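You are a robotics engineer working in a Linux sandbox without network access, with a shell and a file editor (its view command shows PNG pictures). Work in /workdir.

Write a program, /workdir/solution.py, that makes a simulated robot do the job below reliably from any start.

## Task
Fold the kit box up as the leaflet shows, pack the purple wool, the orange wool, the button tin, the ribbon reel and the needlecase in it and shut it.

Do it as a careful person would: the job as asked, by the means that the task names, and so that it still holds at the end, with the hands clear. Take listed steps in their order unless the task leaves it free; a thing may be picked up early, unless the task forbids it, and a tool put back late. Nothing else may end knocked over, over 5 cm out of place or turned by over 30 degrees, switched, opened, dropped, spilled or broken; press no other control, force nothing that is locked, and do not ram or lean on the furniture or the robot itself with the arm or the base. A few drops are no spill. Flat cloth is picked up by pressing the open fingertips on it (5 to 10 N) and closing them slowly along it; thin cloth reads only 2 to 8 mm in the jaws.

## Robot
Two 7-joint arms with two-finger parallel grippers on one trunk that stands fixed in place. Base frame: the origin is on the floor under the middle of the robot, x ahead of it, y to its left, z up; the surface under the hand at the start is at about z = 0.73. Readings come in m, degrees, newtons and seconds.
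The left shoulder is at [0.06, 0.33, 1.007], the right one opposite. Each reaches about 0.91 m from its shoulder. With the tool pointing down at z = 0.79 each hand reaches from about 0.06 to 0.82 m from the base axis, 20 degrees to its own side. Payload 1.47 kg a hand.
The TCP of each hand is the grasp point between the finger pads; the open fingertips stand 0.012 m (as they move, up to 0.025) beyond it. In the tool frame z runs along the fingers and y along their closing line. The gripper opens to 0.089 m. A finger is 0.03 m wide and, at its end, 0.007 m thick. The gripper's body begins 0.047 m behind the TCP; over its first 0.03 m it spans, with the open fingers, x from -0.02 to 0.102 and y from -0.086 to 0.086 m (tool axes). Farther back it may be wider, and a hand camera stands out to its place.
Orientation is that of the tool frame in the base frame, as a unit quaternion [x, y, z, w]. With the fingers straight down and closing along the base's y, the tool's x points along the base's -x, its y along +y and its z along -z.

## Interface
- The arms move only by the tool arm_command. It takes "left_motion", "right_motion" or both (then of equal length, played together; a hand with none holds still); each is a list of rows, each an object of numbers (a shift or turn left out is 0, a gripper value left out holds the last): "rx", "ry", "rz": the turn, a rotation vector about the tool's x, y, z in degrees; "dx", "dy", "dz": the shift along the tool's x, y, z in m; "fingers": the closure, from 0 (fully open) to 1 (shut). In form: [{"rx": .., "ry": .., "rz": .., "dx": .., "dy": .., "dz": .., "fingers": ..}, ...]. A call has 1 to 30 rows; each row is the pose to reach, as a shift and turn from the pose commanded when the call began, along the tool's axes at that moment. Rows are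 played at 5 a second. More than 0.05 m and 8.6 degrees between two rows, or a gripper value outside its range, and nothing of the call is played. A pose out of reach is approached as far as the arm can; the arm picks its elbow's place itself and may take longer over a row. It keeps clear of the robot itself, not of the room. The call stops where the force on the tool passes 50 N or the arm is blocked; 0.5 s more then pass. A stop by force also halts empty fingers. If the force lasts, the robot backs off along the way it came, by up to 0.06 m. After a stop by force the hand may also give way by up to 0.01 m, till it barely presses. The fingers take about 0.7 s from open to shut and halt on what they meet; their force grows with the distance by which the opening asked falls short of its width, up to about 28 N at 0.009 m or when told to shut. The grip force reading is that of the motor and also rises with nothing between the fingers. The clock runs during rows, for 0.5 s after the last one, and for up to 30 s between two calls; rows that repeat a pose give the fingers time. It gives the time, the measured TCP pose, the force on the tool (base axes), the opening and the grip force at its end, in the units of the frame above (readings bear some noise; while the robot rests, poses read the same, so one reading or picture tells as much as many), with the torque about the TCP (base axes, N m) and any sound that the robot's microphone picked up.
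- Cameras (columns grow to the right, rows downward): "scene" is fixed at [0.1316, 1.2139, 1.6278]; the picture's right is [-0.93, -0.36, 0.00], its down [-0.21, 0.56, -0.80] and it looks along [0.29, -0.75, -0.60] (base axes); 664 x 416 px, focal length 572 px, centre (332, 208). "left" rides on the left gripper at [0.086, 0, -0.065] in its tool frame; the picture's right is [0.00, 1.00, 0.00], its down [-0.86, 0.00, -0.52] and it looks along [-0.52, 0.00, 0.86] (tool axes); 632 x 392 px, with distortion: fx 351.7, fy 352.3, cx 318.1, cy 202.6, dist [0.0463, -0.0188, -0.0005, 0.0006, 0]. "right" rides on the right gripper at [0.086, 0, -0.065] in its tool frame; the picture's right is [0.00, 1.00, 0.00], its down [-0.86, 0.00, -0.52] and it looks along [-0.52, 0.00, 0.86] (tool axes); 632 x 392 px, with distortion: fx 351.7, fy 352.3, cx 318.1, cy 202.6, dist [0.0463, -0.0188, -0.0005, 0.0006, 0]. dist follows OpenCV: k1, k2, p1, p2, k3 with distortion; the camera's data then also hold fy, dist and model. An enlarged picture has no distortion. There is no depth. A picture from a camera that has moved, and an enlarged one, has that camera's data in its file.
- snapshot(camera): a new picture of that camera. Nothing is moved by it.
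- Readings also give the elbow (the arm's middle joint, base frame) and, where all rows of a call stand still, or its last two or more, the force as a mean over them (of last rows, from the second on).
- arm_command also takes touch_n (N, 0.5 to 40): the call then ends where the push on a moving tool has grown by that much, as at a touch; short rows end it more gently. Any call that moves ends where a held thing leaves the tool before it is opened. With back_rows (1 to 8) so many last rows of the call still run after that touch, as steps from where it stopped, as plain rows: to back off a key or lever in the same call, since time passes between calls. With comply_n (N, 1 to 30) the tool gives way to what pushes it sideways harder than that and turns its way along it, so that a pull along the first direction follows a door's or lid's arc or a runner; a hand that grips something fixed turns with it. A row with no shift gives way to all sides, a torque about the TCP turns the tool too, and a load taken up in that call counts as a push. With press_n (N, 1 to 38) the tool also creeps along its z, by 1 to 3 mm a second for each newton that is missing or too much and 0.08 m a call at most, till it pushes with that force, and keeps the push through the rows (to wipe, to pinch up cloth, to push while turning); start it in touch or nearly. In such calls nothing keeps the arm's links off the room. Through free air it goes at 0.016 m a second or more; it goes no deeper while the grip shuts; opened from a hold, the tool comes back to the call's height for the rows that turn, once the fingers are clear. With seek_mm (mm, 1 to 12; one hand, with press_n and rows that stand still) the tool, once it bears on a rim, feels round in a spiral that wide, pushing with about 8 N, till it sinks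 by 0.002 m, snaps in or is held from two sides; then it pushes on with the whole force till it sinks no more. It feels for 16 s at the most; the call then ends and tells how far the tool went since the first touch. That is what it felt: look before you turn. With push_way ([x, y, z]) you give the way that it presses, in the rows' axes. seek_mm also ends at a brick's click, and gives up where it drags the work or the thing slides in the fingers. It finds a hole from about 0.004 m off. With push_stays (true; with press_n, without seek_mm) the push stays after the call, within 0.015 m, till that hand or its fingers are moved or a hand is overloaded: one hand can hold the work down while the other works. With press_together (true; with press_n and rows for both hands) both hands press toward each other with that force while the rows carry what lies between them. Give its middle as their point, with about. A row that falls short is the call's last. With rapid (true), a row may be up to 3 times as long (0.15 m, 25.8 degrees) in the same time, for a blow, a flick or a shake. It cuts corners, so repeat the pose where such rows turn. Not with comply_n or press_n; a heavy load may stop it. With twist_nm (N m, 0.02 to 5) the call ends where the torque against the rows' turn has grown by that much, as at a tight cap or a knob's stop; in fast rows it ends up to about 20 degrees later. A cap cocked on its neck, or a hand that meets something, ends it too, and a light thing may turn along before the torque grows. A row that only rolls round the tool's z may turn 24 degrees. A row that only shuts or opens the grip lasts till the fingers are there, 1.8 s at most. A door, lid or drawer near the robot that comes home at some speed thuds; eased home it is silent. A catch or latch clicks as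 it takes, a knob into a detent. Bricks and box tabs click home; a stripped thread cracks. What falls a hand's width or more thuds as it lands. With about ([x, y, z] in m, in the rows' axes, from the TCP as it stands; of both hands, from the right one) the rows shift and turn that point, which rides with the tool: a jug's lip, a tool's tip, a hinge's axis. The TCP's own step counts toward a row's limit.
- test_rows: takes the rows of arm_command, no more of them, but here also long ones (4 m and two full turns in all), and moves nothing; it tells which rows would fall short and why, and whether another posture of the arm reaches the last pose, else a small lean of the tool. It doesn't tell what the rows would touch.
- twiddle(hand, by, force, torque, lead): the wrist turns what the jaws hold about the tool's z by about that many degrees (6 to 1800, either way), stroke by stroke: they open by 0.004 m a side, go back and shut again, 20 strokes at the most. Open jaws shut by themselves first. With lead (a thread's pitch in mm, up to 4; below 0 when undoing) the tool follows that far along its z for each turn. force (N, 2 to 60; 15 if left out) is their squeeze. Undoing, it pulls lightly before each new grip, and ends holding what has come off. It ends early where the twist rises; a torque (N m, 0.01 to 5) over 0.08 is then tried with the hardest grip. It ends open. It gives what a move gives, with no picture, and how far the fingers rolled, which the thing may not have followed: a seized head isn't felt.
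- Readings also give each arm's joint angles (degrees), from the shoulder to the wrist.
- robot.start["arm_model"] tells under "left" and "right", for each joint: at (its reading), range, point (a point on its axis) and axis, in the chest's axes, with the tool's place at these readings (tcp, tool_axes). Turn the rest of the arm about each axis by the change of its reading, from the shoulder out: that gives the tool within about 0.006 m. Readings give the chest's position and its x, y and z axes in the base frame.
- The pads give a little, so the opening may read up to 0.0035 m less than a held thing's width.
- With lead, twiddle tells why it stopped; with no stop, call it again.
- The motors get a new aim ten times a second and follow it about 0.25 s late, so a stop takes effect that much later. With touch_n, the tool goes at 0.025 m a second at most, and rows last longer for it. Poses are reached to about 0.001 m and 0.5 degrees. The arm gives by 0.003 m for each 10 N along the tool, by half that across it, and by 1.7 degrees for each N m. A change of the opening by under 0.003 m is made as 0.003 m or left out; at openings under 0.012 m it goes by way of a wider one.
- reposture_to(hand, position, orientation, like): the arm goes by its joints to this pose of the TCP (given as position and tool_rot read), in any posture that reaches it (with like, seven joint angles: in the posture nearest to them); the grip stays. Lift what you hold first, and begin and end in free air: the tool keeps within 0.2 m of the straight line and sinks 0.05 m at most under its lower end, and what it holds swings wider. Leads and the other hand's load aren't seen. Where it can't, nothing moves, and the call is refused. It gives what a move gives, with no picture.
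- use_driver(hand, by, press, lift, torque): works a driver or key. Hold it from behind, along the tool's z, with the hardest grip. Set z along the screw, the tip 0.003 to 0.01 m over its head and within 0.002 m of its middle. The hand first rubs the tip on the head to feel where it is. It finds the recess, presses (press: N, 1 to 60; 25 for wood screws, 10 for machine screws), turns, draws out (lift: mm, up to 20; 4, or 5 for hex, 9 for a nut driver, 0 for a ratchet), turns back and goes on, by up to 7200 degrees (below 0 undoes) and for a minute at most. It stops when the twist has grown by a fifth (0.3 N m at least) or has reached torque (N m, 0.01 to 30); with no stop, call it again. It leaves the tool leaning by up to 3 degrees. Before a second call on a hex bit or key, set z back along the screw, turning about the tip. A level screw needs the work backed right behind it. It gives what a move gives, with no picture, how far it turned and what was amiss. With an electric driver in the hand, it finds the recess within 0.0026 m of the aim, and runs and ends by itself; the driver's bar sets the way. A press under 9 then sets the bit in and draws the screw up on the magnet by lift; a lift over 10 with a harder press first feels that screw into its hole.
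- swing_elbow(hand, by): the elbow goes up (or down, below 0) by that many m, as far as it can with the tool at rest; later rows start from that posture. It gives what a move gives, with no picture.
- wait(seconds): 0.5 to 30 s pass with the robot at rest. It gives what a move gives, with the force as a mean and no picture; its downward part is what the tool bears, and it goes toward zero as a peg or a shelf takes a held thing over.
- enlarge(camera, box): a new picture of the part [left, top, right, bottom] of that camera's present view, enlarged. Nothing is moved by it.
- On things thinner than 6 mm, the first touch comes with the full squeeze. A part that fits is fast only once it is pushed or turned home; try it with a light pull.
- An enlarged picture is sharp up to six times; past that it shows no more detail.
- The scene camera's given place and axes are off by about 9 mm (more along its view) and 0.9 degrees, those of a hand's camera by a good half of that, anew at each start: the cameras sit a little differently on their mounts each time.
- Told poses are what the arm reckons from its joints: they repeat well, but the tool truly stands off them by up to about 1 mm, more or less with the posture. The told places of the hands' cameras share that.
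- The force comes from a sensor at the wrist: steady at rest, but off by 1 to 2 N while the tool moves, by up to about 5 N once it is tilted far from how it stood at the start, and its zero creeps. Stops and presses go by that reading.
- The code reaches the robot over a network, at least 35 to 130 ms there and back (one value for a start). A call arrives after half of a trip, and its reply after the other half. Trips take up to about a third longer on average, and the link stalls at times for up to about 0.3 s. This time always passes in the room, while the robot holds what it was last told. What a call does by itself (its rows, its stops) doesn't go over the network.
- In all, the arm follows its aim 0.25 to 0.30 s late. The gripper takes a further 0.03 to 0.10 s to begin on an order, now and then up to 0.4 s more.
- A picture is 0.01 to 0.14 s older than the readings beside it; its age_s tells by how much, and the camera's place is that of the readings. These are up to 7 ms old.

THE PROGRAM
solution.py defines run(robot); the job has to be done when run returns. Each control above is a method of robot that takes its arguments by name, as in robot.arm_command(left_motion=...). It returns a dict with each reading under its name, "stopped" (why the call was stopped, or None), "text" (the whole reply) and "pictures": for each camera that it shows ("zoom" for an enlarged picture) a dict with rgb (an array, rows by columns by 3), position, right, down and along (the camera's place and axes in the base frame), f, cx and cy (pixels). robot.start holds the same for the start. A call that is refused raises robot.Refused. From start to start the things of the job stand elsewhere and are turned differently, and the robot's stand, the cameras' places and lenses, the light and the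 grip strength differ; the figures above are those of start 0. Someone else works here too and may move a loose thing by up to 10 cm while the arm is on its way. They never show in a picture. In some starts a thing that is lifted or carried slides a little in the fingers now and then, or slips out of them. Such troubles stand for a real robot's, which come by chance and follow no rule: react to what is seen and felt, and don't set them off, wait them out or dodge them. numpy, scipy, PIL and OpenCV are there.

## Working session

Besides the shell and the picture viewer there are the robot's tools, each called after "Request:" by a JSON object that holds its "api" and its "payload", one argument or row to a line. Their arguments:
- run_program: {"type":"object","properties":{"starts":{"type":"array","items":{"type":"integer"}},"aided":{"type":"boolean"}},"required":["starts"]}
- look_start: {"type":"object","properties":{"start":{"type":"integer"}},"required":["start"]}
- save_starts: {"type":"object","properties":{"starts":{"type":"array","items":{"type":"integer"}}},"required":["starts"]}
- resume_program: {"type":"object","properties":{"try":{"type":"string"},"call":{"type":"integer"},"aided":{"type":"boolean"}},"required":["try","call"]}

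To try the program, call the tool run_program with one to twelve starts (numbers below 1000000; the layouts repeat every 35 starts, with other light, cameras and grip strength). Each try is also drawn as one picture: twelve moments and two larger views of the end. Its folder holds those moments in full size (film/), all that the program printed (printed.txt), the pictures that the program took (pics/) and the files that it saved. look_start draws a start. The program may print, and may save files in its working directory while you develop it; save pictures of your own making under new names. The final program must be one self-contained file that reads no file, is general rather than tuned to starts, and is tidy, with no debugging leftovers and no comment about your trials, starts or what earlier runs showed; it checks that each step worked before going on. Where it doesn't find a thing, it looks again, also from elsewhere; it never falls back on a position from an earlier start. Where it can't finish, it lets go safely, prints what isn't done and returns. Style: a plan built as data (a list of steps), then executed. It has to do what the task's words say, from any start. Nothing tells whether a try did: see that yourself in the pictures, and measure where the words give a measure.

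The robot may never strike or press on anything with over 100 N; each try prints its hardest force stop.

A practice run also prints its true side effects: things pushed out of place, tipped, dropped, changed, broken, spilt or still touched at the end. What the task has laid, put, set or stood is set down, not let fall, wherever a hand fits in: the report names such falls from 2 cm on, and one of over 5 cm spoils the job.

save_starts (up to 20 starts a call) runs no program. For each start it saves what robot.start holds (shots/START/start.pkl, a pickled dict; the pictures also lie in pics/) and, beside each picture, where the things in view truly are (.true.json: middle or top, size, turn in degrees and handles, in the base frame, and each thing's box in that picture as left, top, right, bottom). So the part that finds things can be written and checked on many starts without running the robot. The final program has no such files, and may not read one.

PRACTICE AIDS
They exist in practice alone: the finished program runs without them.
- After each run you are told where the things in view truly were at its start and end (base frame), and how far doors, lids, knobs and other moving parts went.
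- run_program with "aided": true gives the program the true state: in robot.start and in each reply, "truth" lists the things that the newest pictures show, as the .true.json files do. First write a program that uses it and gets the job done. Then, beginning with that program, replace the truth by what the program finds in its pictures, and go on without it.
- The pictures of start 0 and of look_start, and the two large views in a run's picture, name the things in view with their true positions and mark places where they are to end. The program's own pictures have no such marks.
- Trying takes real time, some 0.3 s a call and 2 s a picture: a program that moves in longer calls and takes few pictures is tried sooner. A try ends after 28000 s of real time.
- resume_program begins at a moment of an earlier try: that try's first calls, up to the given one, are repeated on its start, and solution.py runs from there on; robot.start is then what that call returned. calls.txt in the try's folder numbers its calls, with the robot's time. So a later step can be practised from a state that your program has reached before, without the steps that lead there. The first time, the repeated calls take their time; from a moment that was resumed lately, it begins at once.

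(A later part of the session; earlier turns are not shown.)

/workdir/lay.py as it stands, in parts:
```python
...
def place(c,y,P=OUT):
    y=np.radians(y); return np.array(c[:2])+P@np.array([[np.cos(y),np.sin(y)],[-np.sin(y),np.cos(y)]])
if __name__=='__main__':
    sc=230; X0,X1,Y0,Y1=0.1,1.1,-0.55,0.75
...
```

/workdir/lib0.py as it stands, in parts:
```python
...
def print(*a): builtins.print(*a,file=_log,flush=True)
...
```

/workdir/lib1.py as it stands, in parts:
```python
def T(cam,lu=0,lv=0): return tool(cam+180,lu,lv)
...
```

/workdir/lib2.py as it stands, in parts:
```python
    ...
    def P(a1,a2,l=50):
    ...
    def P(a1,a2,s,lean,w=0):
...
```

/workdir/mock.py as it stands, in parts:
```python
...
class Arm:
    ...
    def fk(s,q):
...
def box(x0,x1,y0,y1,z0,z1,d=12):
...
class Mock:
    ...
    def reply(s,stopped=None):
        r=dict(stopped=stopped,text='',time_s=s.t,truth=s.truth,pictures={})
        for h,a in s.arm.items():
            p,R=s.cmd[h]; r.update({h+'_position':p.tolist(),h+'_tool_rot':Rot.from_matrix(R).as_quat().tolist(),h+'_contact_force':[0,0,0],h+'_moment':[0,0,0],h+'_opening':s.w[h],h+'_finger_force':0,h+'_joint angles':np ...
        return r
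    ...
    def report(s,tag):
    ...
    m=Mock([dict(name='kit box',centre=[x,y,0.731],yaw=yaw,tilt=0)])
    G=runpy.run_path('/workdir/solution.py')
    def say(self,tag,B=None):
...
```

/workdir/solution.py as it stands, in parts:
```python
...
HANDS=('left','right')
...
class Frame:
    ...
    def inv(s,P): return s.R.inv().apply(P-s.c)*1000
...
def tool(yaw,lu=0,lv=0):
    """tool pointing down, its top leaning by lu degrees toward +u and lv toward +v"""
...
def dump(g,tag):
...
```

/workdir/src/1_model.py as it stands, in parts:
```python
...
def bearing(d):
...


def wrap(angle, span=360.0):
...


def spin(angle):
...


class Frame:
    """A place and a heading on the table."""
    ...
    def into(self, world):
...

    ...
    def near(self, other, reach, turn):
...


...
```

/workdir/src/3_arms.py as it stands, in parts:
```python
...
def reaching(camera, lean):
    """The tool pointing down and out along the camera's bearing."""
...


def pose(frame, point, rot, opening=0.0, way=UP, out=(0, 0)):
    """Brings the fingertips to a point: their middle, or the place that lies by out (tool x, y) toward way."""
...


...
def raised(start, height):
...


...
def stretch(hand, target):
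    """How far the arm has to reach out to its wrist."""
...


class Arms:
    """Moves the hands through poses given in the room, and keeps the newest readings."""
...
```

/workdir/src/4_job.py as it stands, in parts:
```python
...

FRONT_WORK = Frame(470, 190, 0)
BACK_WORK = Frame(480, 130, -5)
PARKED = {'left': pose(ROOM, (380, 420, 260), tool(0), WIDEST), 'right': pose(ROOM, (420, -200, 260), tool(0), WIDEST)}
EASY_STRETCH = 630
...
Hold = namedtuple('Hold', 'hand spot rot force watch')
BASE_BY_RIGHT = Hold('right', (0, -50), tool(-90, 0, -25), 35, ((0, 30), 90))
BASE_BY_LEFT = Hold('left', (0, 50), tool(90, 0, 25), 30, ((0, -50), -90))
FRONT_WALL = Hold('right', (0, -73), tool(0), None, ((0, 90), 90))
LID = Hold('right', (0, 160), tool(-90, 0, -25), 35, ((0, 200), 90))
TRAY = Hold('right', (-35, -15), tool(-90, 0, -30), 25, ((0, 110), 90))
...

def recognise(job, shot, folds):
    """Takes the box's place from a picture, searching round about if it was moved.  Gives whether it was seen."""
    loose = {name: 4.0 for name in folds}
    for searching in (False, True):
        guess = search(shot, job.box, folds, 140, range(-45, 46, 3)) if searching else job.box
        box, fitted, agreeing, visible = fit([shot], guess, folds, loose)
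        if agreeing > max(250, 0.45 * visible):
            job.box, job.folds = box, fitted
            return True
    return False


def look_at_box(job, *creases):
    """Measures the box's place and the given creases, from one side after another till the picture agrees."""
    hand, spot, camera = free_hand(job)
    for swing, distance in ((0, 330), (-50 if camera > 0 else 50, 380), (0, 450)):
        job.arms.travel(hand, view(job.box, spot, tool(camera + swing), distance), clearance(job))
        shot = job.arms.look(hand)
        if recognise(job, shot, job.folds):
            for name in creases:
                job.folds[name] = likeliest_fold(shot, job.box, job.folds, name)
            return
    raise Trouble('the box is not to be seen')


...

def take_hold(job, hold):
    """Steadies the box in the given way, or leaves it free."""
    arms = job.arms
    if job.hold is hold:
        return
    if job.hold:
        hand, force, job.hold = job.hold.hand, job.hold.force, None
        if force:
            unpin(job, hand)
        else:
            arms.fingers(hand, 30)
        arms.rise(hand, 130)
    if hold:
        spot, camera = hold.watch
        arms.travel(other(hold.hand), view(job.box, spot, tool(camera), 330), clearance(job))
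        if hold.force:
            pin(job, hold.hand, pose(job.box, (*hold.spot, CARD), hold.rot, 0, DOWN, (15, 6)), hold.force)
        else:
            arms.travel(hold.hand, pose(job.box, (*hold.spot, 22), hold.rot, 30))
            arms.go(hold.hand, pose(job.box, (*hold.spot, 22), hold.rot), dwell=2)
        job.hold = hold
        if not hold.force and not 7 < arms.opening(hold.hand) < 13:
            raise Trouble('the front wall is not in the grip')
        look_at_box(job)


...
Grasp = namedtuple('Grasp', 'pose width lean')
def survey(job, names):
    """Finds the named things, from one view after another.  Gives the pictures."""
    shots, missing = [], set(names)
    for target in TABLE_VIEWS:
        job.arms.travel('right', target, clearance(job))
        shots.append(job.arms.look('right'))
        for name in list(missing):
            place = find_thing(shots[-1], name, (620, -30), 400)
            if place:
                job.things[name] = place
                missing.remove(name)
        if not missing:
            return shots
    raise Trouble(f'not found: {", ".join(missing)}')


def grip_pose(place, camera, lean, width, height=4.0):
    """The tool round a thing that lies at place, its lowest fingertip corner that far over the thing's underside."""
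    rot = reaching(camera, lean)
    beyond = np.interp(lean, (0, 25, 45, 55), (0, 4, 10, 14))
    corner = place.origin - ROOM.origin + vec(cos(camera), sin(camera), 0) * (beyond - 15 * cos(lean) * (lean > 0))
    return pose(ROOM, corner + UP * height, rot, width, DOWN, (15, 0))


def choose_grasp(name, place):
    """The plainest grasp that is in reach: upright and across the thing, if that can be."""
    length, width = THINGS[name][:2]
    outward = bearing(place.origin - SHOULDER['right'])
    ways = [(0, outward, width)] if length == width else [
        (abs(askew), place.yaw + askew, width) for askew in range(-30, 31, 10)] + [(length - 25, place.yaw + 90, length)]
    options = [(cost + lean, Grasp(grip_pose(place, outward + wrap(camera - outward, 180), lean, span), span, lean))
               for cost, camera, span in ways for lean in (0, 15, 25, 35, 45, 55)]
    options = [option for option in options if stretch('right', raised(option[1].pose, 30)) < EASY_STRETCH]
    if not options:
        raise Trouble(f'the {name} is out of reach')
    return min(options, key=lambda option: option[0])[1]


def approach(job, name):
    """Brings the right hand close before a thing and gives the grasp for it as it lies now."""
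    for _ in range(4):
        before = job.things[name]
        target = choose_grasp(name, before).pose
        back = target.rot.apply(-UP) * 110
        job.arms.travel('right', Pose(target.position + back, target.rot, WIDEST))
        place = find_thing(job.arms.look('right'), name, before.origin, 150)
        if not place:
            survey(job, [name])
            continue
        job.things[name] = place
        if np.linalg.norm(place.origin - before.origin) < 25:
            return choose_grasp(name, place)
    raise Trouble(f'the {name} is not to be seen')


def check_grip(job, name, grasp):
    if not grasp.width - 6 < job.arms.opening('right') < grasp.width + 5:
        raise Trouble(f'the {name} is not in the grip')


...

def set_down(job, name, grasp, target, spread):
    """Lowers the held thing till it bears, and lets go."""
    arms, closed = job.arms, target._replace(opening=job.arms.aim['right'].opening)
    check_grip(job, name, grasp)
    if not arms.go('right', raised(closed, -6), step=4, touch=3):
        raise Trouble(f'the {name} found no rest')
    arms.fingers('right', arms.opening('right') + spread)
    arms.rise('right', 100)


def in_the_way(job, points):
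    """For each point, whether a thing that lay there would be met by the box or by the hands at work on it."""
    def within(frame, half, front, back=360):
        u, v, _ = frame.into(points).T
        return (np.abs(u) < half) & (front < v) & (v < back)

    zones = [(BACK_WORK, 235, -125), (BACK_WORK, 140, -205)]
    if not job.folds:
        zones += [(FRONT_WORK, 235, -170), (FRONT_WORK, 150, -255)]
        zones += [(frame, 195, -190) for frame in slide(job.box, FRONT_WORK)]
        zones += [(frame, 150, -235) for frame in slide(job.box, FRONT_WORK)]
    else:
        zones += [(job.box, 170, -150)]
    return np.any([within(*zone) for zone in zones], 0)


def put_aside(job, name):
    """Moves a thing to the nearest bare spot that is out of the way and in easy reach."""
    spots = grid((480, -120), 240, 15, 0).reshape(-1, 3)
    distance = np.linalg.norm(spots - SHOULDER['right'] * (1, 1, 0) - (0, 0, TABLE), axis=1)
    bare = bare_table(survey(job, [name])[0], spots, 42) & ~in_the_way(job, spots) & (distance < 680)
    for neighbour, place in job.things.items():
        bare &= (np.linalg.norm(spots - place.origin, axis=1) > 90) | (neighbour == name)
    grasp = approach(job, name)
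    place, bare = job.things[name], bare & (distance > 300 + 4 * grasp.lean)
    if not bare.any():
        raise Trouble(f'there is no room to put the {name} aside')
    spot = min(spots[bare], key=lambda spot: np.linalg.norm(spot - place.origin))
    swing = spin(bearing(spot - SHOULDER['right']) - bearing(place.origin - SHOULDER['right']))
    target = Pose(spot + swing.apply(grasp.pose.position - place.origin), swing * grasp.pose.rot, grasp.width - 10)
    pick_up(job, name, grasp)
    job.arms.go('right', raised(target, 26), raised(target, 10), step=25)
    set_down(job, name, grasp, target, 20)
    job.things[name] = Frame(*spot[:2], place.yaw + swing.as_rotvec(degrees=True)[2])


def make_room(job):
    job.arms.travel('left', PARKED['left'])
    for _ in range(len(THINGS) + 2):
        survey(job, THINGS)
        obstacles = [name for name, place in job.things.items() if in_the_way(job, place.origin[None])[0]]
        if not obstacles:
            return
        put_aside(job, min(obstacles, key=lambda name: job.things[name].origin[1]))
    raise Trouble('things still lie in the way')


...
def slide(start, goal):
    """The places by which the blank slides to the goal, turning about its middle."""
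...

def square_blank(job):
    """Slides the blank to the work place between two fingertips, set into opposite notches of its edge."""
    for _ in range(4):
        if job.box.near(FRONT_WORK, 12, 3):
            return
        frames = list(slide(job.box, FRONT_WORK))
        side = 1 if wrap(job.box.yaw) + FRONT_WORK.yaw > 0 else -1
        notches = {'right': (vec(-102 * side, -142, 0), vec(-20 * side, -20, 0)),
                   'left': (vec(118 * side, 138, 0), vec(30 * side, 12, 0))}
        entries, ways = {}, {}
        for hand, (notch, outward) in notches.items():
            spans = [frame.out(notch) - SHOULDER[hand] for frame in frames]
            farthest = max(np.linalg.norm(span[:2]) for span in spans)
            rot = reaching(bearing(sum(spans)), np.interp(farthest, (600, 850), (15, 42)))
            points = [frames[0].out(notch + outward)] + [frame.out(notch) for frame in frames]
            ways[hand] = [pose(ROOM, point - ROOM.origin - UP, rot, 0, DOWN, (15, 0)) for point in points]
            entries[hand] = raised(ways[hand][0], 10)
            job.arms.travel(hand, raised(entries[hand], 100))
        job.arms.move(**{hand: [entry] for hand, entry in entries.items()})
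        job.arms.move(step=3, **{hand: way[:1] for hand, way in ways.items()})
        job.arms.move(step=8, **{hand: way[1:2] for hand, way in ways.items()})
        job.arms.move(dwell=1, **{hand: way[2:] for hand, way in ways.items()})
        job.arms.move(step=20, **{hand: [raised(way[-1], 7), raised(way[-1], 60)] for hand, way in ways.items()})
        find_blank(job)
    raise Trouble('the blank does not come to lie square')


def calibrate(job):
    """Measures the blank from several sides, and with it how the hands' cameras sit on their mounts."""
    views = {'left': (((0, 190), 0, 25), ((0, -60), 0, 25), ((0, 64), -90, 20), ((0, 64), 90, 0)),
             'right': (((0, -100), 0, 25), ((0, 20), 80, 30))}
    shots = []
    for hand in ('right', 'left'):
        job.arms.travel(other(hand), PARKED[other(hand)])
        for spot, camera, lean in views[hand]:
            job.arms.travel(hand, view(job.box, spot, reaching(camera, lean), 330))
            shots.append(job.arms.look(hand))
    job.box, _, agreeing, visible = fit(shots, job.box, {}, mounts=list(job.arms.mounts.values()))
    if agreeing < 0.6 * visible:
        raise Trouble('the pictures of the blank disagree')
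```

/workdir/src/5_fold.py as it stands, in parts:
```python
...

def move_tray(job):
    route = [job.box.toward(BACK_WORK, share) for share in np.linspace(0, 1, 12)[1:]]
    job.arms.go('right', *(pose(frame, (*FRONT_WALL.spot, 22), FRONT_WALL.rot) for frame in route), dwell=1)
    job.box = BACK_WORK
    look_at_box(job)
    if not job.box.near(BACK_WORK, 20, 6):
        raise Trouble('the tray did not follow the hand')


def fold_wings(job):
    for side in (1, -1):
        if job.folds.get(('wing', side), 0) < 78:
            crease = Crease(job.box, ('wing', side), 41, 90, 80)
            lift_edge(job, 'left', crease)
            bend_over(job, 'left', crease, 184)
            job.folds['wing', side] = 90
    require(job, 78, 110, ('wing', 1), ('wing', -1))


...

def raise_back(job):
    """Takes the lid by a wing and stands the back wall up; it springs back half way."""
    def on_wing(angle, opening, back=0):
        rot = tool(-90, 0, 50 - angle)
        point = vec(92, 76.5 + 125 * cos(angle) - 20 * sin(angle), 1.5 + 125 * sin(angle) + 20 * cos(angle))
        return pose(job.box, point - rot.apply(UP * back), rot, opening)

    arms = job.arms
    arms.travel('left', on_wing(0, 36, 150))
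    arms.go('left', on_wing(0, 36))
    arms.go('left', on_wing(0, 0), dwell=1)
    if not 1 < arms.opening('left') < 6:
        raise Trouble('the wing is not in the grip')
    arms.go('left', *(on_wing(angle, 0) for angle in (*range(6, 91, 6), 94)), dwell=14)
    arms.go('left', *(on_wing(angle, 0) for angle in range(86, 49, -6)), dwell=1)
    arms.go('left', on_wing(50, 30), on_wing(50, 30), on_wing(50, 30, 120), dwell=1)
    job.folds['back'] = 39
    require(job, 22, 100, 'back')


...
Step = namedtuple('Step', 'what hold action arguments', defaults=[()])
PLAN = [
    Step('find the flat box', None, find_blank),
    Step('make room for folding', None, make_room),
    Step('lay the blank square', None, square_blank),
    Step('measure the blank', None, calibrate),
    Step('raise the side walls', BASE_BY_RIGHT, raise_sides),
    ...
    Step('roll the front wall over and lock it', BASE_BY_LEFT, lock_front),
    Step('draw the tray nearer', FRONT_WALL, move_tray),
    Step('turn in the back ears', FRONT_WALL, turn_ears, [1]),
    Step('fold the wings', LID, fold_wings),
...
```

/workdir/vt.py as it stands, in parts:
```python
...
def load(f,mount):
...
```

```bash
cd /workdir && python3 - <<'EOF'
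s=open('/workdir/src/4_job.py').read()
a=s.index("def grip_pose"); b=s.index("def choose_grasp")
s=s[:a]+'''def grip_pose(place, camera, lean, width):
    """The fingers round a thing, their lowest corner just over the table."""
    return pose(place, vec(*spin(camera - place.yaw).apply([0.22 * lean, 0, 0])[:2], 4 + 15 * sin(lean)),
                reaching(camera - place.yaw, lean), width)


'''+s[b:]
open('/workdir/src/4_job.py','w').write(s)
EOF
cat > mock2.py <<'EOF'
"""kinematic dry run of src/*: mock2.py start [step substring ...]; FW=x,y,yaw BW=x,y,yaw override the work places"""
import sys,os,glob,inspect,numpy as np
import mock as M
from lay import truth as truth0
def build(start,fw=None,bw=None):
    src=''.join(open(f).read() for f in sorted(glob.glob('/workdir/src/[1-5]*.py')))
    import re
    if fw: src=re.sub(r'FRONT_WORK = Frame\(.*\)',f'FRONT_WORK = Frame({fw})',src)
    if bw: src=re.sub(r'BACK_WORK = Frame\(.*\)',f'BACK_WORK = Frame({bw})',src)
    G={}; exec(compile(src,'sol','exec'),G); Frame=G['Frame']; T=truth0(start)
    fr=lambda t: Frame(*np.array(t['centre'][:2])*1000,t['yaw'])
    W={'box':fr(T['kit box']),**{n:fr(T[n]) for n in G['THINGS']}}; edge=min(W[n].origin[1] for n in G['THINGS'])-90
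    callers=lambda: [f.function for f in inspect.stack(0)[1:8]]
    A=G['Arms']; A.look=lambda s,h: None; A.force=lambda s,h: np.array([0,0,50.])
    def opening(s,h):
        c=callers()
        return 9.6 if c[1]=='take_hold' else 3 if c[1]=='raise_back' else s.reply[h+'_opening']*1000+(10 if c[1]=='check_grip' else 0)
    A.opening=opening
    go=A.go
    def go2(s,h,*r,**k):
        x=go(s,h,*r,**k); return True if callers()[1]=='set_down' else x
    A.go=go2
    G['recognise']=lambda job,shot,folds: True
    G['likeliest_fold']=lambda shot,box,folds,name: folds[name]
    def fit(shots,frame,folds,*a,**k):
        if 'square_blank' in callers(): W['box']=G['FRONT_WORK']
        return W['box'],folds,1000,1000
    G['fit']=fit; G['search']=lambda *a: None
    def find_thing(shot,name,middle,half,floor=0):
        return Frame(*middle[:2],0) if floor else J[0].things.get(name,W[name])
    G['find_thing']=find_thing
    G['bare_table']=lambda shot,spots,r: (spots[:,1]>edge+r)&(spots[:,0]>190+r)&np.all([np.linalg.norm(spots-J[0].things.get(n,W[n]).origin,axis=1)>r+25 for n in G['THINGS']],0)
    m=M.Mock([]); J=[G['Job'](m)]
    return G,m,J[0],W
def dry(start,only=(),fw=None,bw=None,rep=None):
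    G,m,job,W=build(start,fw,bw)
    for step in G['PLAN']:
        skip=only and not any(o in step.what for o in only)
        if skip:
            m.check=lambda e: None
            if step.action.__name__ in('make_room','pack','calibrate','square_blank'):
                if step.action.__name__=='square_blank': job.box=W['box']=G['FRONT_WORK']
                if step.action.__name__=='make_room': job.things={n:W[n] for n in G['THINGS']}
                continue
        else: m.__dict__.pop('check',None)
        try:
            G['take_hold'](job,step.hold); step.action(job,*step.arguments)
        except G['Trouble'] as t: print('TROUBLE',step.what,t)
        if not skip: (rep or (lambda m,s,job: m.report(s.what[:22])))(m,step,job)
        if only and not any(o in s.what for s in G['PLAN'][G['PLAN'].index(step)+1:] for o in only): break
    return job
if __name__=='__main__':
    dry(int(sys.argv[1]),sys.argv[2:],os.environ.get('FW'),os.environ.get('BW'))
EOF
time python3 mock2.py 0
```

```text
find the flat box      t=   8 gap  139 | l reach 455 j7  25 low 217 | r reach 391 j4  52 low 217
make room for folding  t=  73 gap  204 | l reach 400 j4  43 low 217 | r reach 603 j4  46 low  64
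lay the blank square   t=  94 gap  184 | l reach 449 j4  13 low  60 | r reach 523 j4  52 low  58
measure the blank      t= 118 gap   69 | l reach 415 j4  27 low 217 | r reach 469 j4  51 low 217
raise the side walls   t= 175 gap    8 | l reach 489 j4  21 low  51 | r reach 487 j4  52 low  31
turn in the front ears t= 221 gap   71 | l reach 395 j4  42 low  31 | r reach 602 j4  39 low  31
raise the front wall   t= 246 gap   38 | l reach 351 j4  43 low  31 | r reach 548 j7  40 low  61
roll the front wall ov t= 282 gap   48 | l reach 351 j4  43 low  31 | r reach 548 j7  40 low  41
draw the tray nearer   t= 298 gap  119 | l reach 414 j4  42 low  31 | r reach 548 j7  40 low  86
turn in the back ears  t= 332 gap   51 | l reach 575 j4  11 low  36 | r reach 491 j4  76 low  86
fold the wings         t= 380 gap   19 | l reach 488 j4  23 low  51 | r reach 603 j7  40 low  31
fold the flap          t= 403 gap   44 | l reach 422 j4  49 low  62 | r reach 602 j7  41 low  31
raise the back wall    t= 436 gap   -3 | l reach 579 j7  35 low  47 | r reach 602 j7  38 low  21
pack the purple wool   t= 489 gap  168 | l reach 414 j4  43 low 217 | r reach 624 j7  30 low  21
pack the orange wool   t= 513 gap  193 | l reach 353 j4  43 low 217 | r reach 552 j7  34 low  65
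pack the button tin    t= 561 gap  139 | l reach 353 j4  43 low 217 | r reach 618 j7  32 low  56
pack the ribbon reel   t= 587 gap  118 | l reach 353 j4  43 low 217 | r reach 598 j7  27 low  64
pack the needlecase    t= 613 gap  194 | l reach 353 j4  43 low 217 | r reach 577 j7  34 low  66
shut the lid           t= 664 gap   26 | l reach 530 j4  41 low  56 | r reach 560 j7  34 low  81
real	0m37.734s
user	0m33.547s
sys	0m4.281s
```

```bash
cd /workdir && (for p in 480,160,0 480,160,8; do echo $p; FW=$p BW=$p python3 mock2.py 0 side ears wings flap back shut; done > /tmp/a.txt &  for p in 480,160,-8 500,140,0; do echo $p; FW=$p BW=$p python3 mock2.py 0 side ears wings flap back shut; done > /tmp/b.txt; wait); cat /tmp/a.txt /tmp/b.txt | cut -c1-24,31-120
```

```text
480,160,0
raise the side walls   tgap    8 | l reach 506 j4  25 low  51 | r reach 476 j4  52 low  31
turn in the front ears tgap   71 | l reach 407 j4  45 low  31 | r reach 600 j4  35 low  31
turn in the back ears  tgap   51 | l reach 559 j4   7 low  36 | r reach 516 j2  81 low  86
fold the wings         tgap   19 | l reach 472 j4  20 low  51 | r reach 623 j7  42 low  31
fold the flap          tgap   44 | l reach 407 j4  45 low  62 | r reach 622 j7  43 low  31
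raise the back wall    tgap   -3 | l reach 563 j7  34 low  47 | r reach 622 j7  40 low  21
shut the lid           tgap   26 | l reach 515 j4  41 low  56 | r reach 574 j7  38 low  21
480,160,8
raise the side walls   tgap    8 | l reach 500 j4  27 low  51 | r reach 493 j4  52 low  31
turn in the front ears tgap   71 | l reach 398 j4  41 low  31 | r reach 638 j4  34 low  31
turn in the back ears  tgap   51 | l reach 529 j4   0 low  36 | r reach 524 j2  80 low  86
fold the wings         tgap   19 | l reach 442 j4  13 low  51 | r reach 617 j7  51 low  31
fold the flap          tgap   44 | l reach 377 j4  37 low  62 | r reach 616 j7  52 low  31
raise the back wall    tgap   -3 | l reach 549 j7  31 low  47 | r reach 617 j7  48 low  21
shut the lid           tgap   26 | l reach 460 j4  39 low  56 | r reach 579 j7  46 low  21
480,160,-8
raise the side walls   tgap    8 | l reach 511 j4  24 low  51 | r reach 462 j4  52 low  31
turn in the front ears tgap   71 | l reach 417 j4  49 low  31 | r reach 560 j7  34 low  31
turn in the back ears  tgap   51 | l reach 587 j4  15 low  36 | r reach 510 j4  81 low  86
fold the wings         tgap   19 | l reach 499 j4  26 low  51 | r reach 628 j7  33 low  31
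fold the flap          tgap   44 | l reach 439 j4  54 low  62 | r reach 628 j7  34 low  31
raise the back wall    tgap   -3 | l reach 613 j7  36 low  47 | r reach 628 j7  31 low  21
shut the lid           tgap   26 | l reach 567 j4  42 low  56 | r reach 571 j7  29 low  21
500,140,0
raise the side walls   tgap    8 | l reach 531 j4  31 low  51 | r reach 479 j4  52 low  31
turn in the front ears tgap   71 | l reach 428 j4  49 low  31 | r reach 611 j4  34 low  31
turn in the back ears  tgap   51 | l reach 576 j4  11 low  36 | r reach 517 j2  81 low  86
fold the wings         tgap   19 | l reach 490 j4  23 low  51 | r reach 620 j7  45 low  31
fold the flap          tgap   44 | l reach 421 j4  48 low  62 | r reach 619 j7  46 low  31
raise the back wall    tgap   -3 | l reach 568 j7  36 low  47 | r reach 619 j7  43 low  21
shut the lid           tgap   26 | l reach 516 j4  42 low  56 | r reach 574 j7  40 low  21
```

```bash
cd /workdir && python3 - <<'EOF'
s=open('/workdir/src/4_job.py').read()
s=s.replace("FRONT_WORK = Frame(470, 190, 0)\nBACK_WORK = Frame(480, 130, -5)\n","WORK = Frame(480, 168, -4)\n")
s=s.replace("""    zones = [(BACK_WORK, 235, -125), (BACK_WORK, 140, -205)]
    if not job.folds:
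        zones += [(FRONT_WORK, 235, -170), (FRONT_WORK, 150, -255)]
        zones += [(frame, 195, -190) for frame in slide(job.box, FRONT_WORK)]
        zones += [(frame, 150, -235) for frame in slide(job.box, FRONT_WORK)]
    else:
        zones += [(job.box, 170, -150)]
""","""    if job.folds:
        zones = [(job.box, 180, -170)]
    else:
        zones = [(WORK, 235, -170), (WORK, 150, -250)]
        zones += [(frame, *zone) for frame in slide(job.box, WORK) for zone in ((195, -190), (150, -230))]
""")
s=s.replace("FRONT_WORK","WORK").replace("job.box.near(WORK, 12, 3)","job.box.near(WORK, 12, 3)")
s=s.replace("LID = Hold('right', (0, 160), tool(-90, 0, -25), 35,","LID = Hold('right', (0, 160), tool(-90, 0, -30), 35,")
open('/workdir/src/4_job.py','w').write(s)
s=open('/workdir/src/5_fold.py').read()
a=s.index("def move_tray"); b=s.index("def fold_wings")
s=s[:a]+s[b:]
s=s.replace("    Step('draw the tray nearer', FRONT_WALL, move_tray),\n","")
open('/workdir/src/5_fold.py','w').write(s)
s=open('/workdir/mock2.py').read().replace("FRONT_WORK","WORK")
open('/workdir/mock2.py','w').write(s)
EOF
cat > dev.py <<'EOF'


# ================================================================ development overlay
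import builtins, inspect, pickle, base64, traceback, time
_log = open('log.txt', 'w'); _det = open('detail.txt', 'w')
D = dict(n=0, truth={}, cur={}, old={}, job=None, t=0, states=[], shots=[])
def print(*a):
    builtins.print(f"[{D['t']:.0f} #{D['n']}]", *a, file=_log, flush=True); builtins.print('   >>', *a, file=_det, flush=True)
_NM = {'front wall': 'front', 'wall top': 'top', 'inner wall': 'inner', 'back wall': 'back', 'lid': 'lid', 'lid flap': 'flap'}
for _w, _s in (('left', -1), ('right', 1)):
    _NM.update({_w + ' side': ('side', _s), _w + ' lid wing': ('wing', _s), _w + ' front ear': ('ear', _s, -1), _w + ' back ear': ('ear', _s, 1)})
def _short(k): return k[:3] if isinstance(k, str) else k[0][0] + ''.join('+' if x > 0 else '-' for x in k[1:])
def _tf(name):
    t = D['truth'].get(name)
    return t and Frame(*np.array(t['centre'][:2]) * 1000, t['yaw'])
def _tfolds(src='truth'): return {_NM[n[8:]]: t['now'] for n, t in D[src].items() if n[8:] in _NM}
def _err(F, name='kit box', span=360):
    G = _tf(name)
    return '' if not G or not F else 'err(%.1f %.1f %.1f)' % (*G.into(F.origin)[:2], wrap(F.yaw - G.yaw, span))
def _note(r):
    if r.get('truth') is not None:
        D['cur'] = {t['name']: t for t in r['truth']}; D['truth'].update(D['cur'])
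    D['t'] = r.get('time_s', D['t'])
_call = Arms.call
def _logged(self, control, **kw):
    r = _call(self, control, **kw); D['n'] += 1; _note(r)
    who = [f for f in inspect.stack(0)[1:9] if f.function not in ('play', 'move', 'go', '<dictcomp>', '_logged', 'call', 'carry_out', 'run', '_carry', '_run') and f.filename == __file__ if True]
    B = D['job'].box if D['job'] and D['job'].box else ROOM
    o = f"#{D['n']} {D['t']:.1f} " + '<'.join(f'{f.function}:{f.lineno}' for f in who[:2])
    if control != 'snapshot':
        for h in HANDS:
            f = B.rot.inv().apply(r.get(h + '_mean force', r[h + '_contact_force']))
            if np.linalg.norm(f) > 1.2: o += f" {h[0].upper()}(%.0f %.0f %.0f)" % tuple(f)
            if h + '_motion' in kw: o += f" w{r[h + '_opening'] * 1000:.1f}"
    for k, v in _tfolds('cur').items():
        if abs(v - D['old'].get(k, 0)) > 1.5: o += f' {_short(k)}={v:.0f}'; D['old'][k] = v
    for k in ('kit box', *THINGS):
        t = D['cur'].get(k)
        if t:
            now = np.r_[np.array(t['centre']) * 1000, t['yaw'], t['tilt']]
            if np.abs(now - D['old'].get(k, now + 9)).max() > 1.5:
                D['old'][k] = now; G = _tf('kit box')
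                p = G.into(now[:3]) if k != 'kit box' and G and np.linalg.norm(G.origin - now[:3]) < 130 else now[:3] - (0, 0, TABLE)
                o += f' {k[:3].upper()}[%.0f %.0f %.0f y%.0f t%.0f]' % (*p, *now[3:])
    if r.get('stopped'): o += ' STOP ' + r['stopped'][11:75]
    o += ''.join(' ' + l[:150] for l in r.get('text', '').split('\n') if 'heard' in l or 'out of reach' in l)
    builtins.print(o, file=_det, flush=True)
    if control == 'snapshot' and D['job']:
        j = D['job']; fr = lambda F: F and (*F.origin[:2], F.yaw)
        D['shots'].append(dict(n=D['n'], hand=kw['camera'], who=[f.function for f in who], box=fr(j.box), folds=dict(j.folds), mount=self.mounts[kw['camera']].copy(),
                               truth=dict(D['truth']), cur=list(D['cur']), tfolds=_tfolds(), things={k: fr(v) for k, v in j.things.items()}, step=D.get('step')))
        pickle.dump(D['shots'], open('shots.pkl', 'wb'))
    return r
Arms.call = _logged
_fit = fit
def fit(shots, frame, folds, *a, **k):
    out = _fit(shots, frame, folds, *a, **k)
    print('  fit %.0f %.0f %.1f' % (*out[0].origin[:2], out[0].yaw), _err(out[0]), out[2], '/', out[3])
    return out
_likeliest = likeliest_fold
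def likeliest_fold(shot, frame, folds, name, *a):
    x = _likeliest(shot, frame, folds, name, *a); t = _tfolds().get(name)
    print('  fold', name, x, 'true', t)
    return t if TRUE_FOLDS and t is not None else x
_find = find_thing
def find_thing(shot, name, middle, half, *a):
    F = _find(shot, name, middle, half, *a)
    if half < 200 or not F: print('  thing', name, F and np.round([*F.origin[:2], F.yaw]), _err(F, name, 180))
    return F
_recognise = recognise
def recognise(job, shot, folds):
    ok = _recognise(job, shot, folds); G = _tf('kit box')
    if TRUE_BOX and G and not (ok and job.box.near(G, 4, 2)):
        print('  ** box replaced by the truth'); job.box = G; job.folds = {**folds, **{k: v for k, v in _tfolds().items() if k in folds}}; return True
    return ok
_HOLDS = [None, BASE_BY_RIGHT, BASE_BY_LEFT, FRONT_WALL, LID, TRAY]
_carry = carry_out
def carry_out(job, step):
    fr = lambda F: F and (*F.origin[:2], F.yaw); D['step'] = step.what
    D['states'].append(dict(what=step.what, n=D['n'], box=fr(job.box), folds=dict(job.folds), things={k: fr(v) for k, v in job.things.items()},
        hold=[i for i, h in enumerate(_HOLDS) if h is job.hold][0], mounts={h: m.copy() for h, m in job.arms.mounts.items()},
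        aim={h: (p.position, p.rot.as_quat(), p.opening) for h, p in job.arms.aim.items()}, truth=dict(D['truth']),
        extra={k: v for k, v in vars(job).items() if k not in ('arms', 'box', 'folds', 'things', 'hold') and not isinstance(v, (Frame, Grasp))}))
    pickle.dump(D['states'], open('states.pkl', 'wb'))
    if UNTIL and UNTIL in step.what: raise SystemExit
    print('==', step.what, '(cpu %.0f)' % time.process_time())
    return _carry(job, step)
_Job = Job
def Job(robot):
    job = D['job'] = _Job(robot); _note(robot.start)
    if STATE:
        s = pickle.loads(base64.b64decode(STATE)); D['n'] = s['n']; D['truth'] = {**s['truth'], **D['truth']}
        job.box = s['box'] and Frame(*s['box']); job.folds = s['folds']; job.things = {k: Frame(*v) for k, v in s['things'].items()}; job.hold = _HOLDS[s['hold']]
        vars(job).update(s['extra'])
        for h in HANDS:
            job.arms.mounts[h][:] = s['mounts'][h]; p, q, w = s['aim'][h]; job.arms.aim[h] = Pose(p, Rotation.from_quat(q), w)
        del PLAN[:[x.what for x in PLAN].index(s['what'])]
    return job
_run = run
def run(robot):
    try: _run(robot)
    except SystemExit: pass
    except Exception: print(traceback.format_exc()[-900:])
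    print('end', ' '.join(f'{_short(k)}={v:.0f}' for k, v in _tfolds().items()))
EOF
cat > build.py <<'EOF'
"""build.py final | build.py [truebox] [truefolds] [until=..] [from=RUN:step]"""
import sys,glob,pickle,base64,py_compile
src=''.join(open(f).read() for f in sorted(glob.glob('/workdir/src/[1-9]*.py')))
A=sys.argv[1:]; kv=dict(a.split('=',1) for a in A if '=' in a)
if 'final' not in A:
    state=None
    if 'from' in kv:
        run,what=kv['from'].split(':'); d=glob.glob(f'/workdir/runs/{run}*'); assert len(d)==1,d
        s=[s for s in pickle.load(open(d[0]+'/states.pkl','rb')) if what in s['what']][0]
        state=base64.b64encode(pickle.dumps(s)).decode(); print('resume',d[0].split('/')[-1],'call',s['n'],s['what'])
    src+=open('/workdir/dev.py').read().replace('__file__','_logged.__code__.co_filename')+f"TRUE_BOX={'truebox' in A}; TRUE_FOLDS={'truefolds' in A}; UNTIL={kv.get('until')!r}\nSTATE={state!r}\n"
open('/workdir/solution.py','w').write(src); py_compile.compile('/workdir/solution.py',doraise=True)
EOF
cat > scan.py <<'EOF'
import sys,mock2,numpy as np
for s in map(int,sys.argv[1:]):
    o=[]
    def rep(m,step,job):
        w=m.worst; m.worst={}
        if w: o.append(f"{step.what[:4]}{step.what[9:12]} g{w['gap']*1000:.0f} r{max(w['lreach'],w['rreach'])*1000:.0f} j{min(w['llim'][0],w['rlim'][0]):.0f}"+(' ERR%.0f'%(1000*max(w['lerr'],w['rerr'])) if max(w['lerr'],w['rerr'])>0.001 else ''))
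        if 'room' in step.what: o.append('t%.0f'%m.t)
    mock2.dry(s,('room','square','pack'),rep=rep); print(s,' | '.join(o),flush=True)
EOF
(python3 scan.py $(seq 0 2 34) > /tmp/a.txt 2>&1 & python3 scan.py $(seq 1 2 33) > /tmp/b.txt 2>&1; wait); cat /tmp/a.txt /tmp/b.txt | sed 's/pack//g' | cut -c1-200
```

```text
0 make fo g204 r603 j43 | t73 | lay lan g185 r524 j13 | pur g141 r624 j29 | ora g157 r579 j33 | but g106 r627 j31 | rib g82 r598 j26 | nee g158 r604 j33
2 make fo g298 r586 j43 | t72 | lay lan g161 r538 j36 | pur g141 r579 j29 | ora g157 r579 j33 | but g106 r627 j31 | rib g82 r613 j26 | nee g158 r621 j33
4 make fo g300 r586 j43 | t31 | lay lan g163 r534 j38 | pur g141 r579 j29 | ora g157 r579 j33 | but g106 r633 j31 | rib g82 r610 j26 | nee g158 r621 j33
6 make fo g332 r586 j43 | t34 | lay lan g85 r647 j13 | pur g141 r631 j29 | ora g157 r579 j33 | but g106 r627 j31 | rib g82 r599 j26 | nee g158 r637 j33
8 make fo g332 r586 j43 | t14 | lay lan g157 r504 j33 | pur g141 r579 j29 | ora g157 r592 j33 | but g106 r627 j31 | rib g82 r591 j26 | nee g158 r630 j33
10 make fo g332 r586 j43 | t52 | lay lan g21 r613 j4 | pur g141 r591 j0 ERR54 | ora g151 r620 j0 | but g106 r627 j31 | rib g82 r591 j26 | nee g158 r615 j33
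12 make fo g332 r598 j43 | t31 | lay lan g216 r532 j12 | pur g141 r579 j29 | ora g157 r598 j33 | but g106 r627 j31 | rib g82 r599 j26 | nee g158 r604 j33
14 make fo g332 r586 j38 | t34 | lay lan g217 r536 j12 | pur g141 r579 j29 | ora g157 r579 j33 | but g106 r627 j31 | rib g82 r598 j26 | nee g158 r620 j33
16 make fo g332 r586 j43 | t14 | lay lan g155 r529 j42 | pur g141 r579 j29 | ora g157 r618 j33 | but g106 r630 j31 | rib g82 r591 j26 | nee g151 r628 j0 ERR98
18 make fo g236 r586 j43 | t56 | lay lan g173 r545 j14 | pur g141 r579 j29 | ora g157 r579 j33 | but g106 r627 j31 | rib g82 r625 j26 | nee g158 r604 j33
20 make fo g332 r586 j43 | t14 | lay lan g174 r548 j16 | pur g141 r579 j29 | ora g157 r579 j33 | but g106 r627 j31 | rib g82 r618 j26 | nee g158 r604 j33
22 make fo g317 r586 j38 | t34 | lay lan g212 r553 j10 | pur g141 r605 j28 | ora g157 r579 j33 | but g106 r627 j31 | rib g82 r591 j26 | nee g158 r604 j33
24 make fo g296 r586 j43 | t35 | lay lan g218 r539 j0 ERR69 | pur g141 r632 j29 | ora g157 r628 j33 | but g106 r627 j31 | rib g82 r591 j26 | nee g158 r604 j33
26 make fo g316 r586 j43 | t31 | lay lan g156 r520 j42 | pur g141 r579 j29 | ora g151 r591 j0 ERR53 | but g106 r627 j0 | rib g82 r591 j26 | nee g158 r612 j33
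28 make fo g305 r586 j43 | t31 | lay lan g152 r531 j41 | pur g141 r579 j29 | ora g151 r591 j0 ERR53 | but g106 r627 j0 | rib g82 r614 j26 | nee g158 r628 j33
30 make fo g175 r627 j36 | t75 | lay lan g157 r544 j32 | pur g141 r579 j29 | ora g151 r591 j0 ERR53 | but g106 r627 j0 | rib g82 r607 j26 | nee g158 r628 j33
32 make fo g332 r630 j43 | t35 | lay lan g162 r537 j22 | pur g141 r579 j29 | ora g157 r587 j33 | but g106 r627 j31 | rib g82 r611 j26 | nee g158 r604 j33
34 make fo g332 r586 j43 | t14 | lay lan g157 r521 j42 | pur g141 r579 j29 | ora g157 r579 j33 | but g106 r627 j31 | rib g82 r591 j26 | nee g158 r626 j33
1 make fo g263 r586 j43 | t31 | lay lan g213 r550 j10 | pur g141 r614 j29 | ora g157 r579 j33 | but g106 r627 j31 | rib g82 r619 j26 | nee g158 r604 j33
3 make fo g221 r587 j36 | t70 | lay lan g159 r536 j27 | pur g141 r579 j29 | ora g157 r579 j33 | but g106 r627 j31 | rib g82 r630 j26 | nee g158 r604 j33
5 make fo g310 r586 j43 | t51 | lay lan g190 r617 j30 | pur g141 r579 j29 | ora g157 r579 j33 | but g106 r627 j31 | rib g82 r628 j26 | nee g158 r604 j33
7 make fo g332 r586 j43 | t14 | lay lan g160 r530 j40 | pur g141 r598 j29 | ora g157 r579 j33 | but g106 r627 j31 | rib g82 r606 j26 | nee g158 r631 j33
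9 make fo g270 r586 j34 | t55 | lay lan g162 r537 j35 | pur g141 r579 j29 | ora g157 r620 j33 | but g106 r627 j31 | rib g82 r591 j26 | nee g158 r604 j33
11 make fo g315 r586 j42 | t34 | lay lan g186 r601 j30 | pur g141 r579 j28 | ora g157 r627 j33 | but g106 r627 j31 | rib g82 r591 j26 | nee g158 r604 j33
13 make fo g292 r586 j40 | t55 | lay lan g155 r526 j42 | pur g141 r579 j29 | ora g157 r579 j33 | but g106 r637 j31 | rib g82 r591 j26 | nee g158 r613 j33
15 make fo g329 r586 j43 | t31 | lay lan g214 r515 j13 | pur g141 r579 j29 | ora g157 r600 j33 | but g106 r627 j31 | rib g82 r613 j26 | nee g158 r604 j33
17 make fo g237 r601 j34 | t92 | lay lan g157 r533 j41 | pur g141 r579 j29 | ora g157 r579 j33 | but g106 r627 j31 | rib g82 r591 j26 | nee g158 r625 j33
19 make fo g246 r597 j39 | t52 | lay lan g155 r526 j42 | pur g141 r579 j29 | ora g151 r632 j0 ERR53 | but g106 r627 j0 | rib g82 r612 j26 | nee g158 r604 j33
21 make fo g332 r622 j42 | t36 | lay lan g154 r515 j35 | pur g141 r638 j29 | ora g157 r579 j33 | but g106 r627 j31 | rib g82 r591 j26 | nee g158 r604 j33
23 make fo g332 r586 j43 | t14 | lay lan g175 r552 j15 | pur g141 r632 j29 | ora g157 r579 j33 | but g106 r636 j31 | rib g82 r591 j26 | nee g158 r604 j33
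25 make fo g265 r604 j18 | t72 | lay lan g154 r526 j42 | pur g141 r591 j0 ERR54 | ora g151 r591 j0 | but g106 r627 j31 | rib g82 r591 j26 | nee g158 r629 j33
27 make fo g226 r587 j36 | t52 | lay lan g160 r531 j40 | pur g141 r579 j29 | ora g157 r579 j33 | but g106 r627 j31 | rib g82 r635 j26 | nee g158 r604 j33
29 make fo g283 r620 j37 | t78 | lay lan g179 r566 j32 | pur g141 r579 j29 | ora g157 r579 j33 | but g106 r627 j31 | rib g82 r613 j26 | nee g158 r604 j33
31 make fo g332 r586 j43 | t14 | lay lan g216 r541 j10 | pur g141 r579 j29 | ora g157 r579 j33 | but g106 r627 j31 | rib g82 r634 j26 | nee g158 r604 j33
TROUBLE  the ribbon reel the ribbon reel is out of reach
33 make fo g255 r612 j43 | t51 | lay lan g154 r525 j42 | pur g141 r579 j29 | ora g151 r613 j0 ERR53 | but g106 r627 j0 | rib g158 r579 j33 | nee g158 r604 j33
```

```bash
cd /workdir && python3 - <<'EOF'
import mock,numpy as np
a=mock.Arm('right'); q=a.q0.copy(); print(np.degrees(a.lim).round())
best=[]
for j in range(0,40,4):
    q[3]=np.radians(j); t,M,P,A=a.fk(q); best.append((j,round(np.linalg.norm(P[5]-P[0])*1000)))
print(best)
s=open('/workdir/src/4_job.py').read()
old=s[s.index("    options = [(cost + lean, Grasp"):s.index("def approach")]
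new='''    options = []
    for cost, camera, span in ways:
        for lean in (0, 15, 25, 35, 45, 55):
            usual = outward if lean else -10
            grip = grip_pose(place, usual + wrap(camera - usual, 180), lean, span)
            strain = max(0.0, stretch('right', raised(grip, 30)) - EASY_STRETCH)
            options.append((cost + lean + 8 * strain, Grasp(grip, span, lean)))
    return min(options, key=lambda option: option[0])[1]


'''
s=s.replace(old,new)
s=s.replace("side = 1 if wrap(job.box.yaw) + WORK.yaw > 0 else -1","side = 1 if wrap(job.box.yaw) > -20 else -1")
s=s.replace("""            farthest = max(np.linalg.norm(span[:2]) for span in spans)
            rot = reaching(bearing(sum(spans)), np.interp(farthest, (600, 850), (15, 42)))
""","""            lengths = [np.linalg.norm(span[:2]) for span in spans]
            lean = -15 if min(lengths) < 380 else np.interp(max(lengths), (600, 820), (15, 45))
            rot = reaching(bearing(sum(spans)), lean)
""")
open('/workdir/src/4_job.py','w').write(s)
EOF
(python3 scan.py 6 10 24 16 26 22 0 > /tmp/a.txt 2>&1 & python3 scan.py 33 25 15 23 12 31 > /tmp/b.txt 2>&1; wait); cat /tmp/a.txt /tmp/b.txt | sed 's/pack//g' | cut -c1-200
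```

```text
[[-175.  175.]
 [-116.  118.]
 [-175.  175.]
 [  -3.  181.]
 [-175.  175.]
 [ -95.  178.]
 [-175.  175.]]
[(0, 636), (4, 640), (8, 643), (12, 646), (16, 648), (20, 649), (24, 649), (28, 648), (32, 647), (36, 645)]
6 make fo g332 r586 j43 | t34 | lay lan g73 r640 j26 | pur g141 r631 j29 | ora g157 r579 j33 | but g106 r627 j31 | rib g82 r599 j26 | nee g158 r637 j33
10 make fo g332 r586 j43 | t56 | lay lan g106 r601 j27 | pur g141 r579 j28 | ora g157 r620 j33 | but g106 r627 j31 | rib g82 r591 j26 | nee g158 r634 j33
24 make fo g296 r586 j43 | t35 | lay lan g158 r517 j42 | pur g141 r632 j29 | ora g157 r628 j33 | but g106 r627 j31 | rib g82 r591 j26 | nee g158 r604 j33
16 make fo g332 r586 j43 | t14 | lay lan g156 r529 j42 | pur g141 r579 j29 | ora g157 r618 j33 | but g106 r630 j31 | rib g82 r591 j26 | nee g158 r628 j33
26 make fo g332 r586 j43 | t34 | lay lan g156 r520 j42 | pur g141 r579 j29 | ora g157 r579 j33 | but g106 r627 j31 | rib g82 r640 j26 | nee g158 r612 j33
22 make fo g317 r586 j38 | t34 | lay lan g142 r537 j42 | pur g141 r605 j28 | ora g157 r579 j33 | but g106 r627 j31 | rib g82 r591 j26 | nee g158 r604 j33
0 make fo g240 r603 j43 | t76 | lay lan g185 r524 j31 | pur g141 r624 j29 | ora g157 r579 j33 | but g106 r627 j31 | rib g82 r598 j26 | nee g158 r604 j33
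33 make fo g255 r612 j43 | t55 | lay lan g154 r525 j42 | pur g141 r579 j29 | ora g157 r613 j33 | but g106 r627 j31 | rib g82 r640 j26 | nee g158 r604 j33
25 make fo g305 r604 j18 | t75 | lay lan g154 r526 j42 | pur g141 r579 j28 | ora g157 r579 j29 | but g106 r627 j31 | rib g82 r591 j26 | nee g158 r629 j33
15 make fo g332 r586 j43 | t35 | lay lan g208 r515 j31 | pur g141 r579 j29 | ora g157 r600 j33 | but g106 r627 j31 | rib g82 r613 j26 | nee g158 r604 j33
23 make fo g332 r586 j43 | t14 | lay lan g196 r549 j19 | pur g141 r632 j29 | ora g157 r579 j33 | but g106 r636 j31 | rib g82 r591 j26 | nee g158 r604 j33
12 make fo g332 r598 j43 | t31 | lay lan g157 r518 j42 | pur g141 r579 j29 | ora g157 r598 j33 | but g106 r627 j31 | rib g82 r599 j26 | nee g158 r604 j33
31 make fo g332 r586 j43 | t14 | lay lan g153 r517 j42 | pur g141 r579 j29 | ora g157 r579 j33 | but g106 r627 j31 | rib g82 r634 j26 | nee g158 r604 j33
```

```bash
cd /workdir && python3 build.py truebox truefolds
```

```text
(no output)
```

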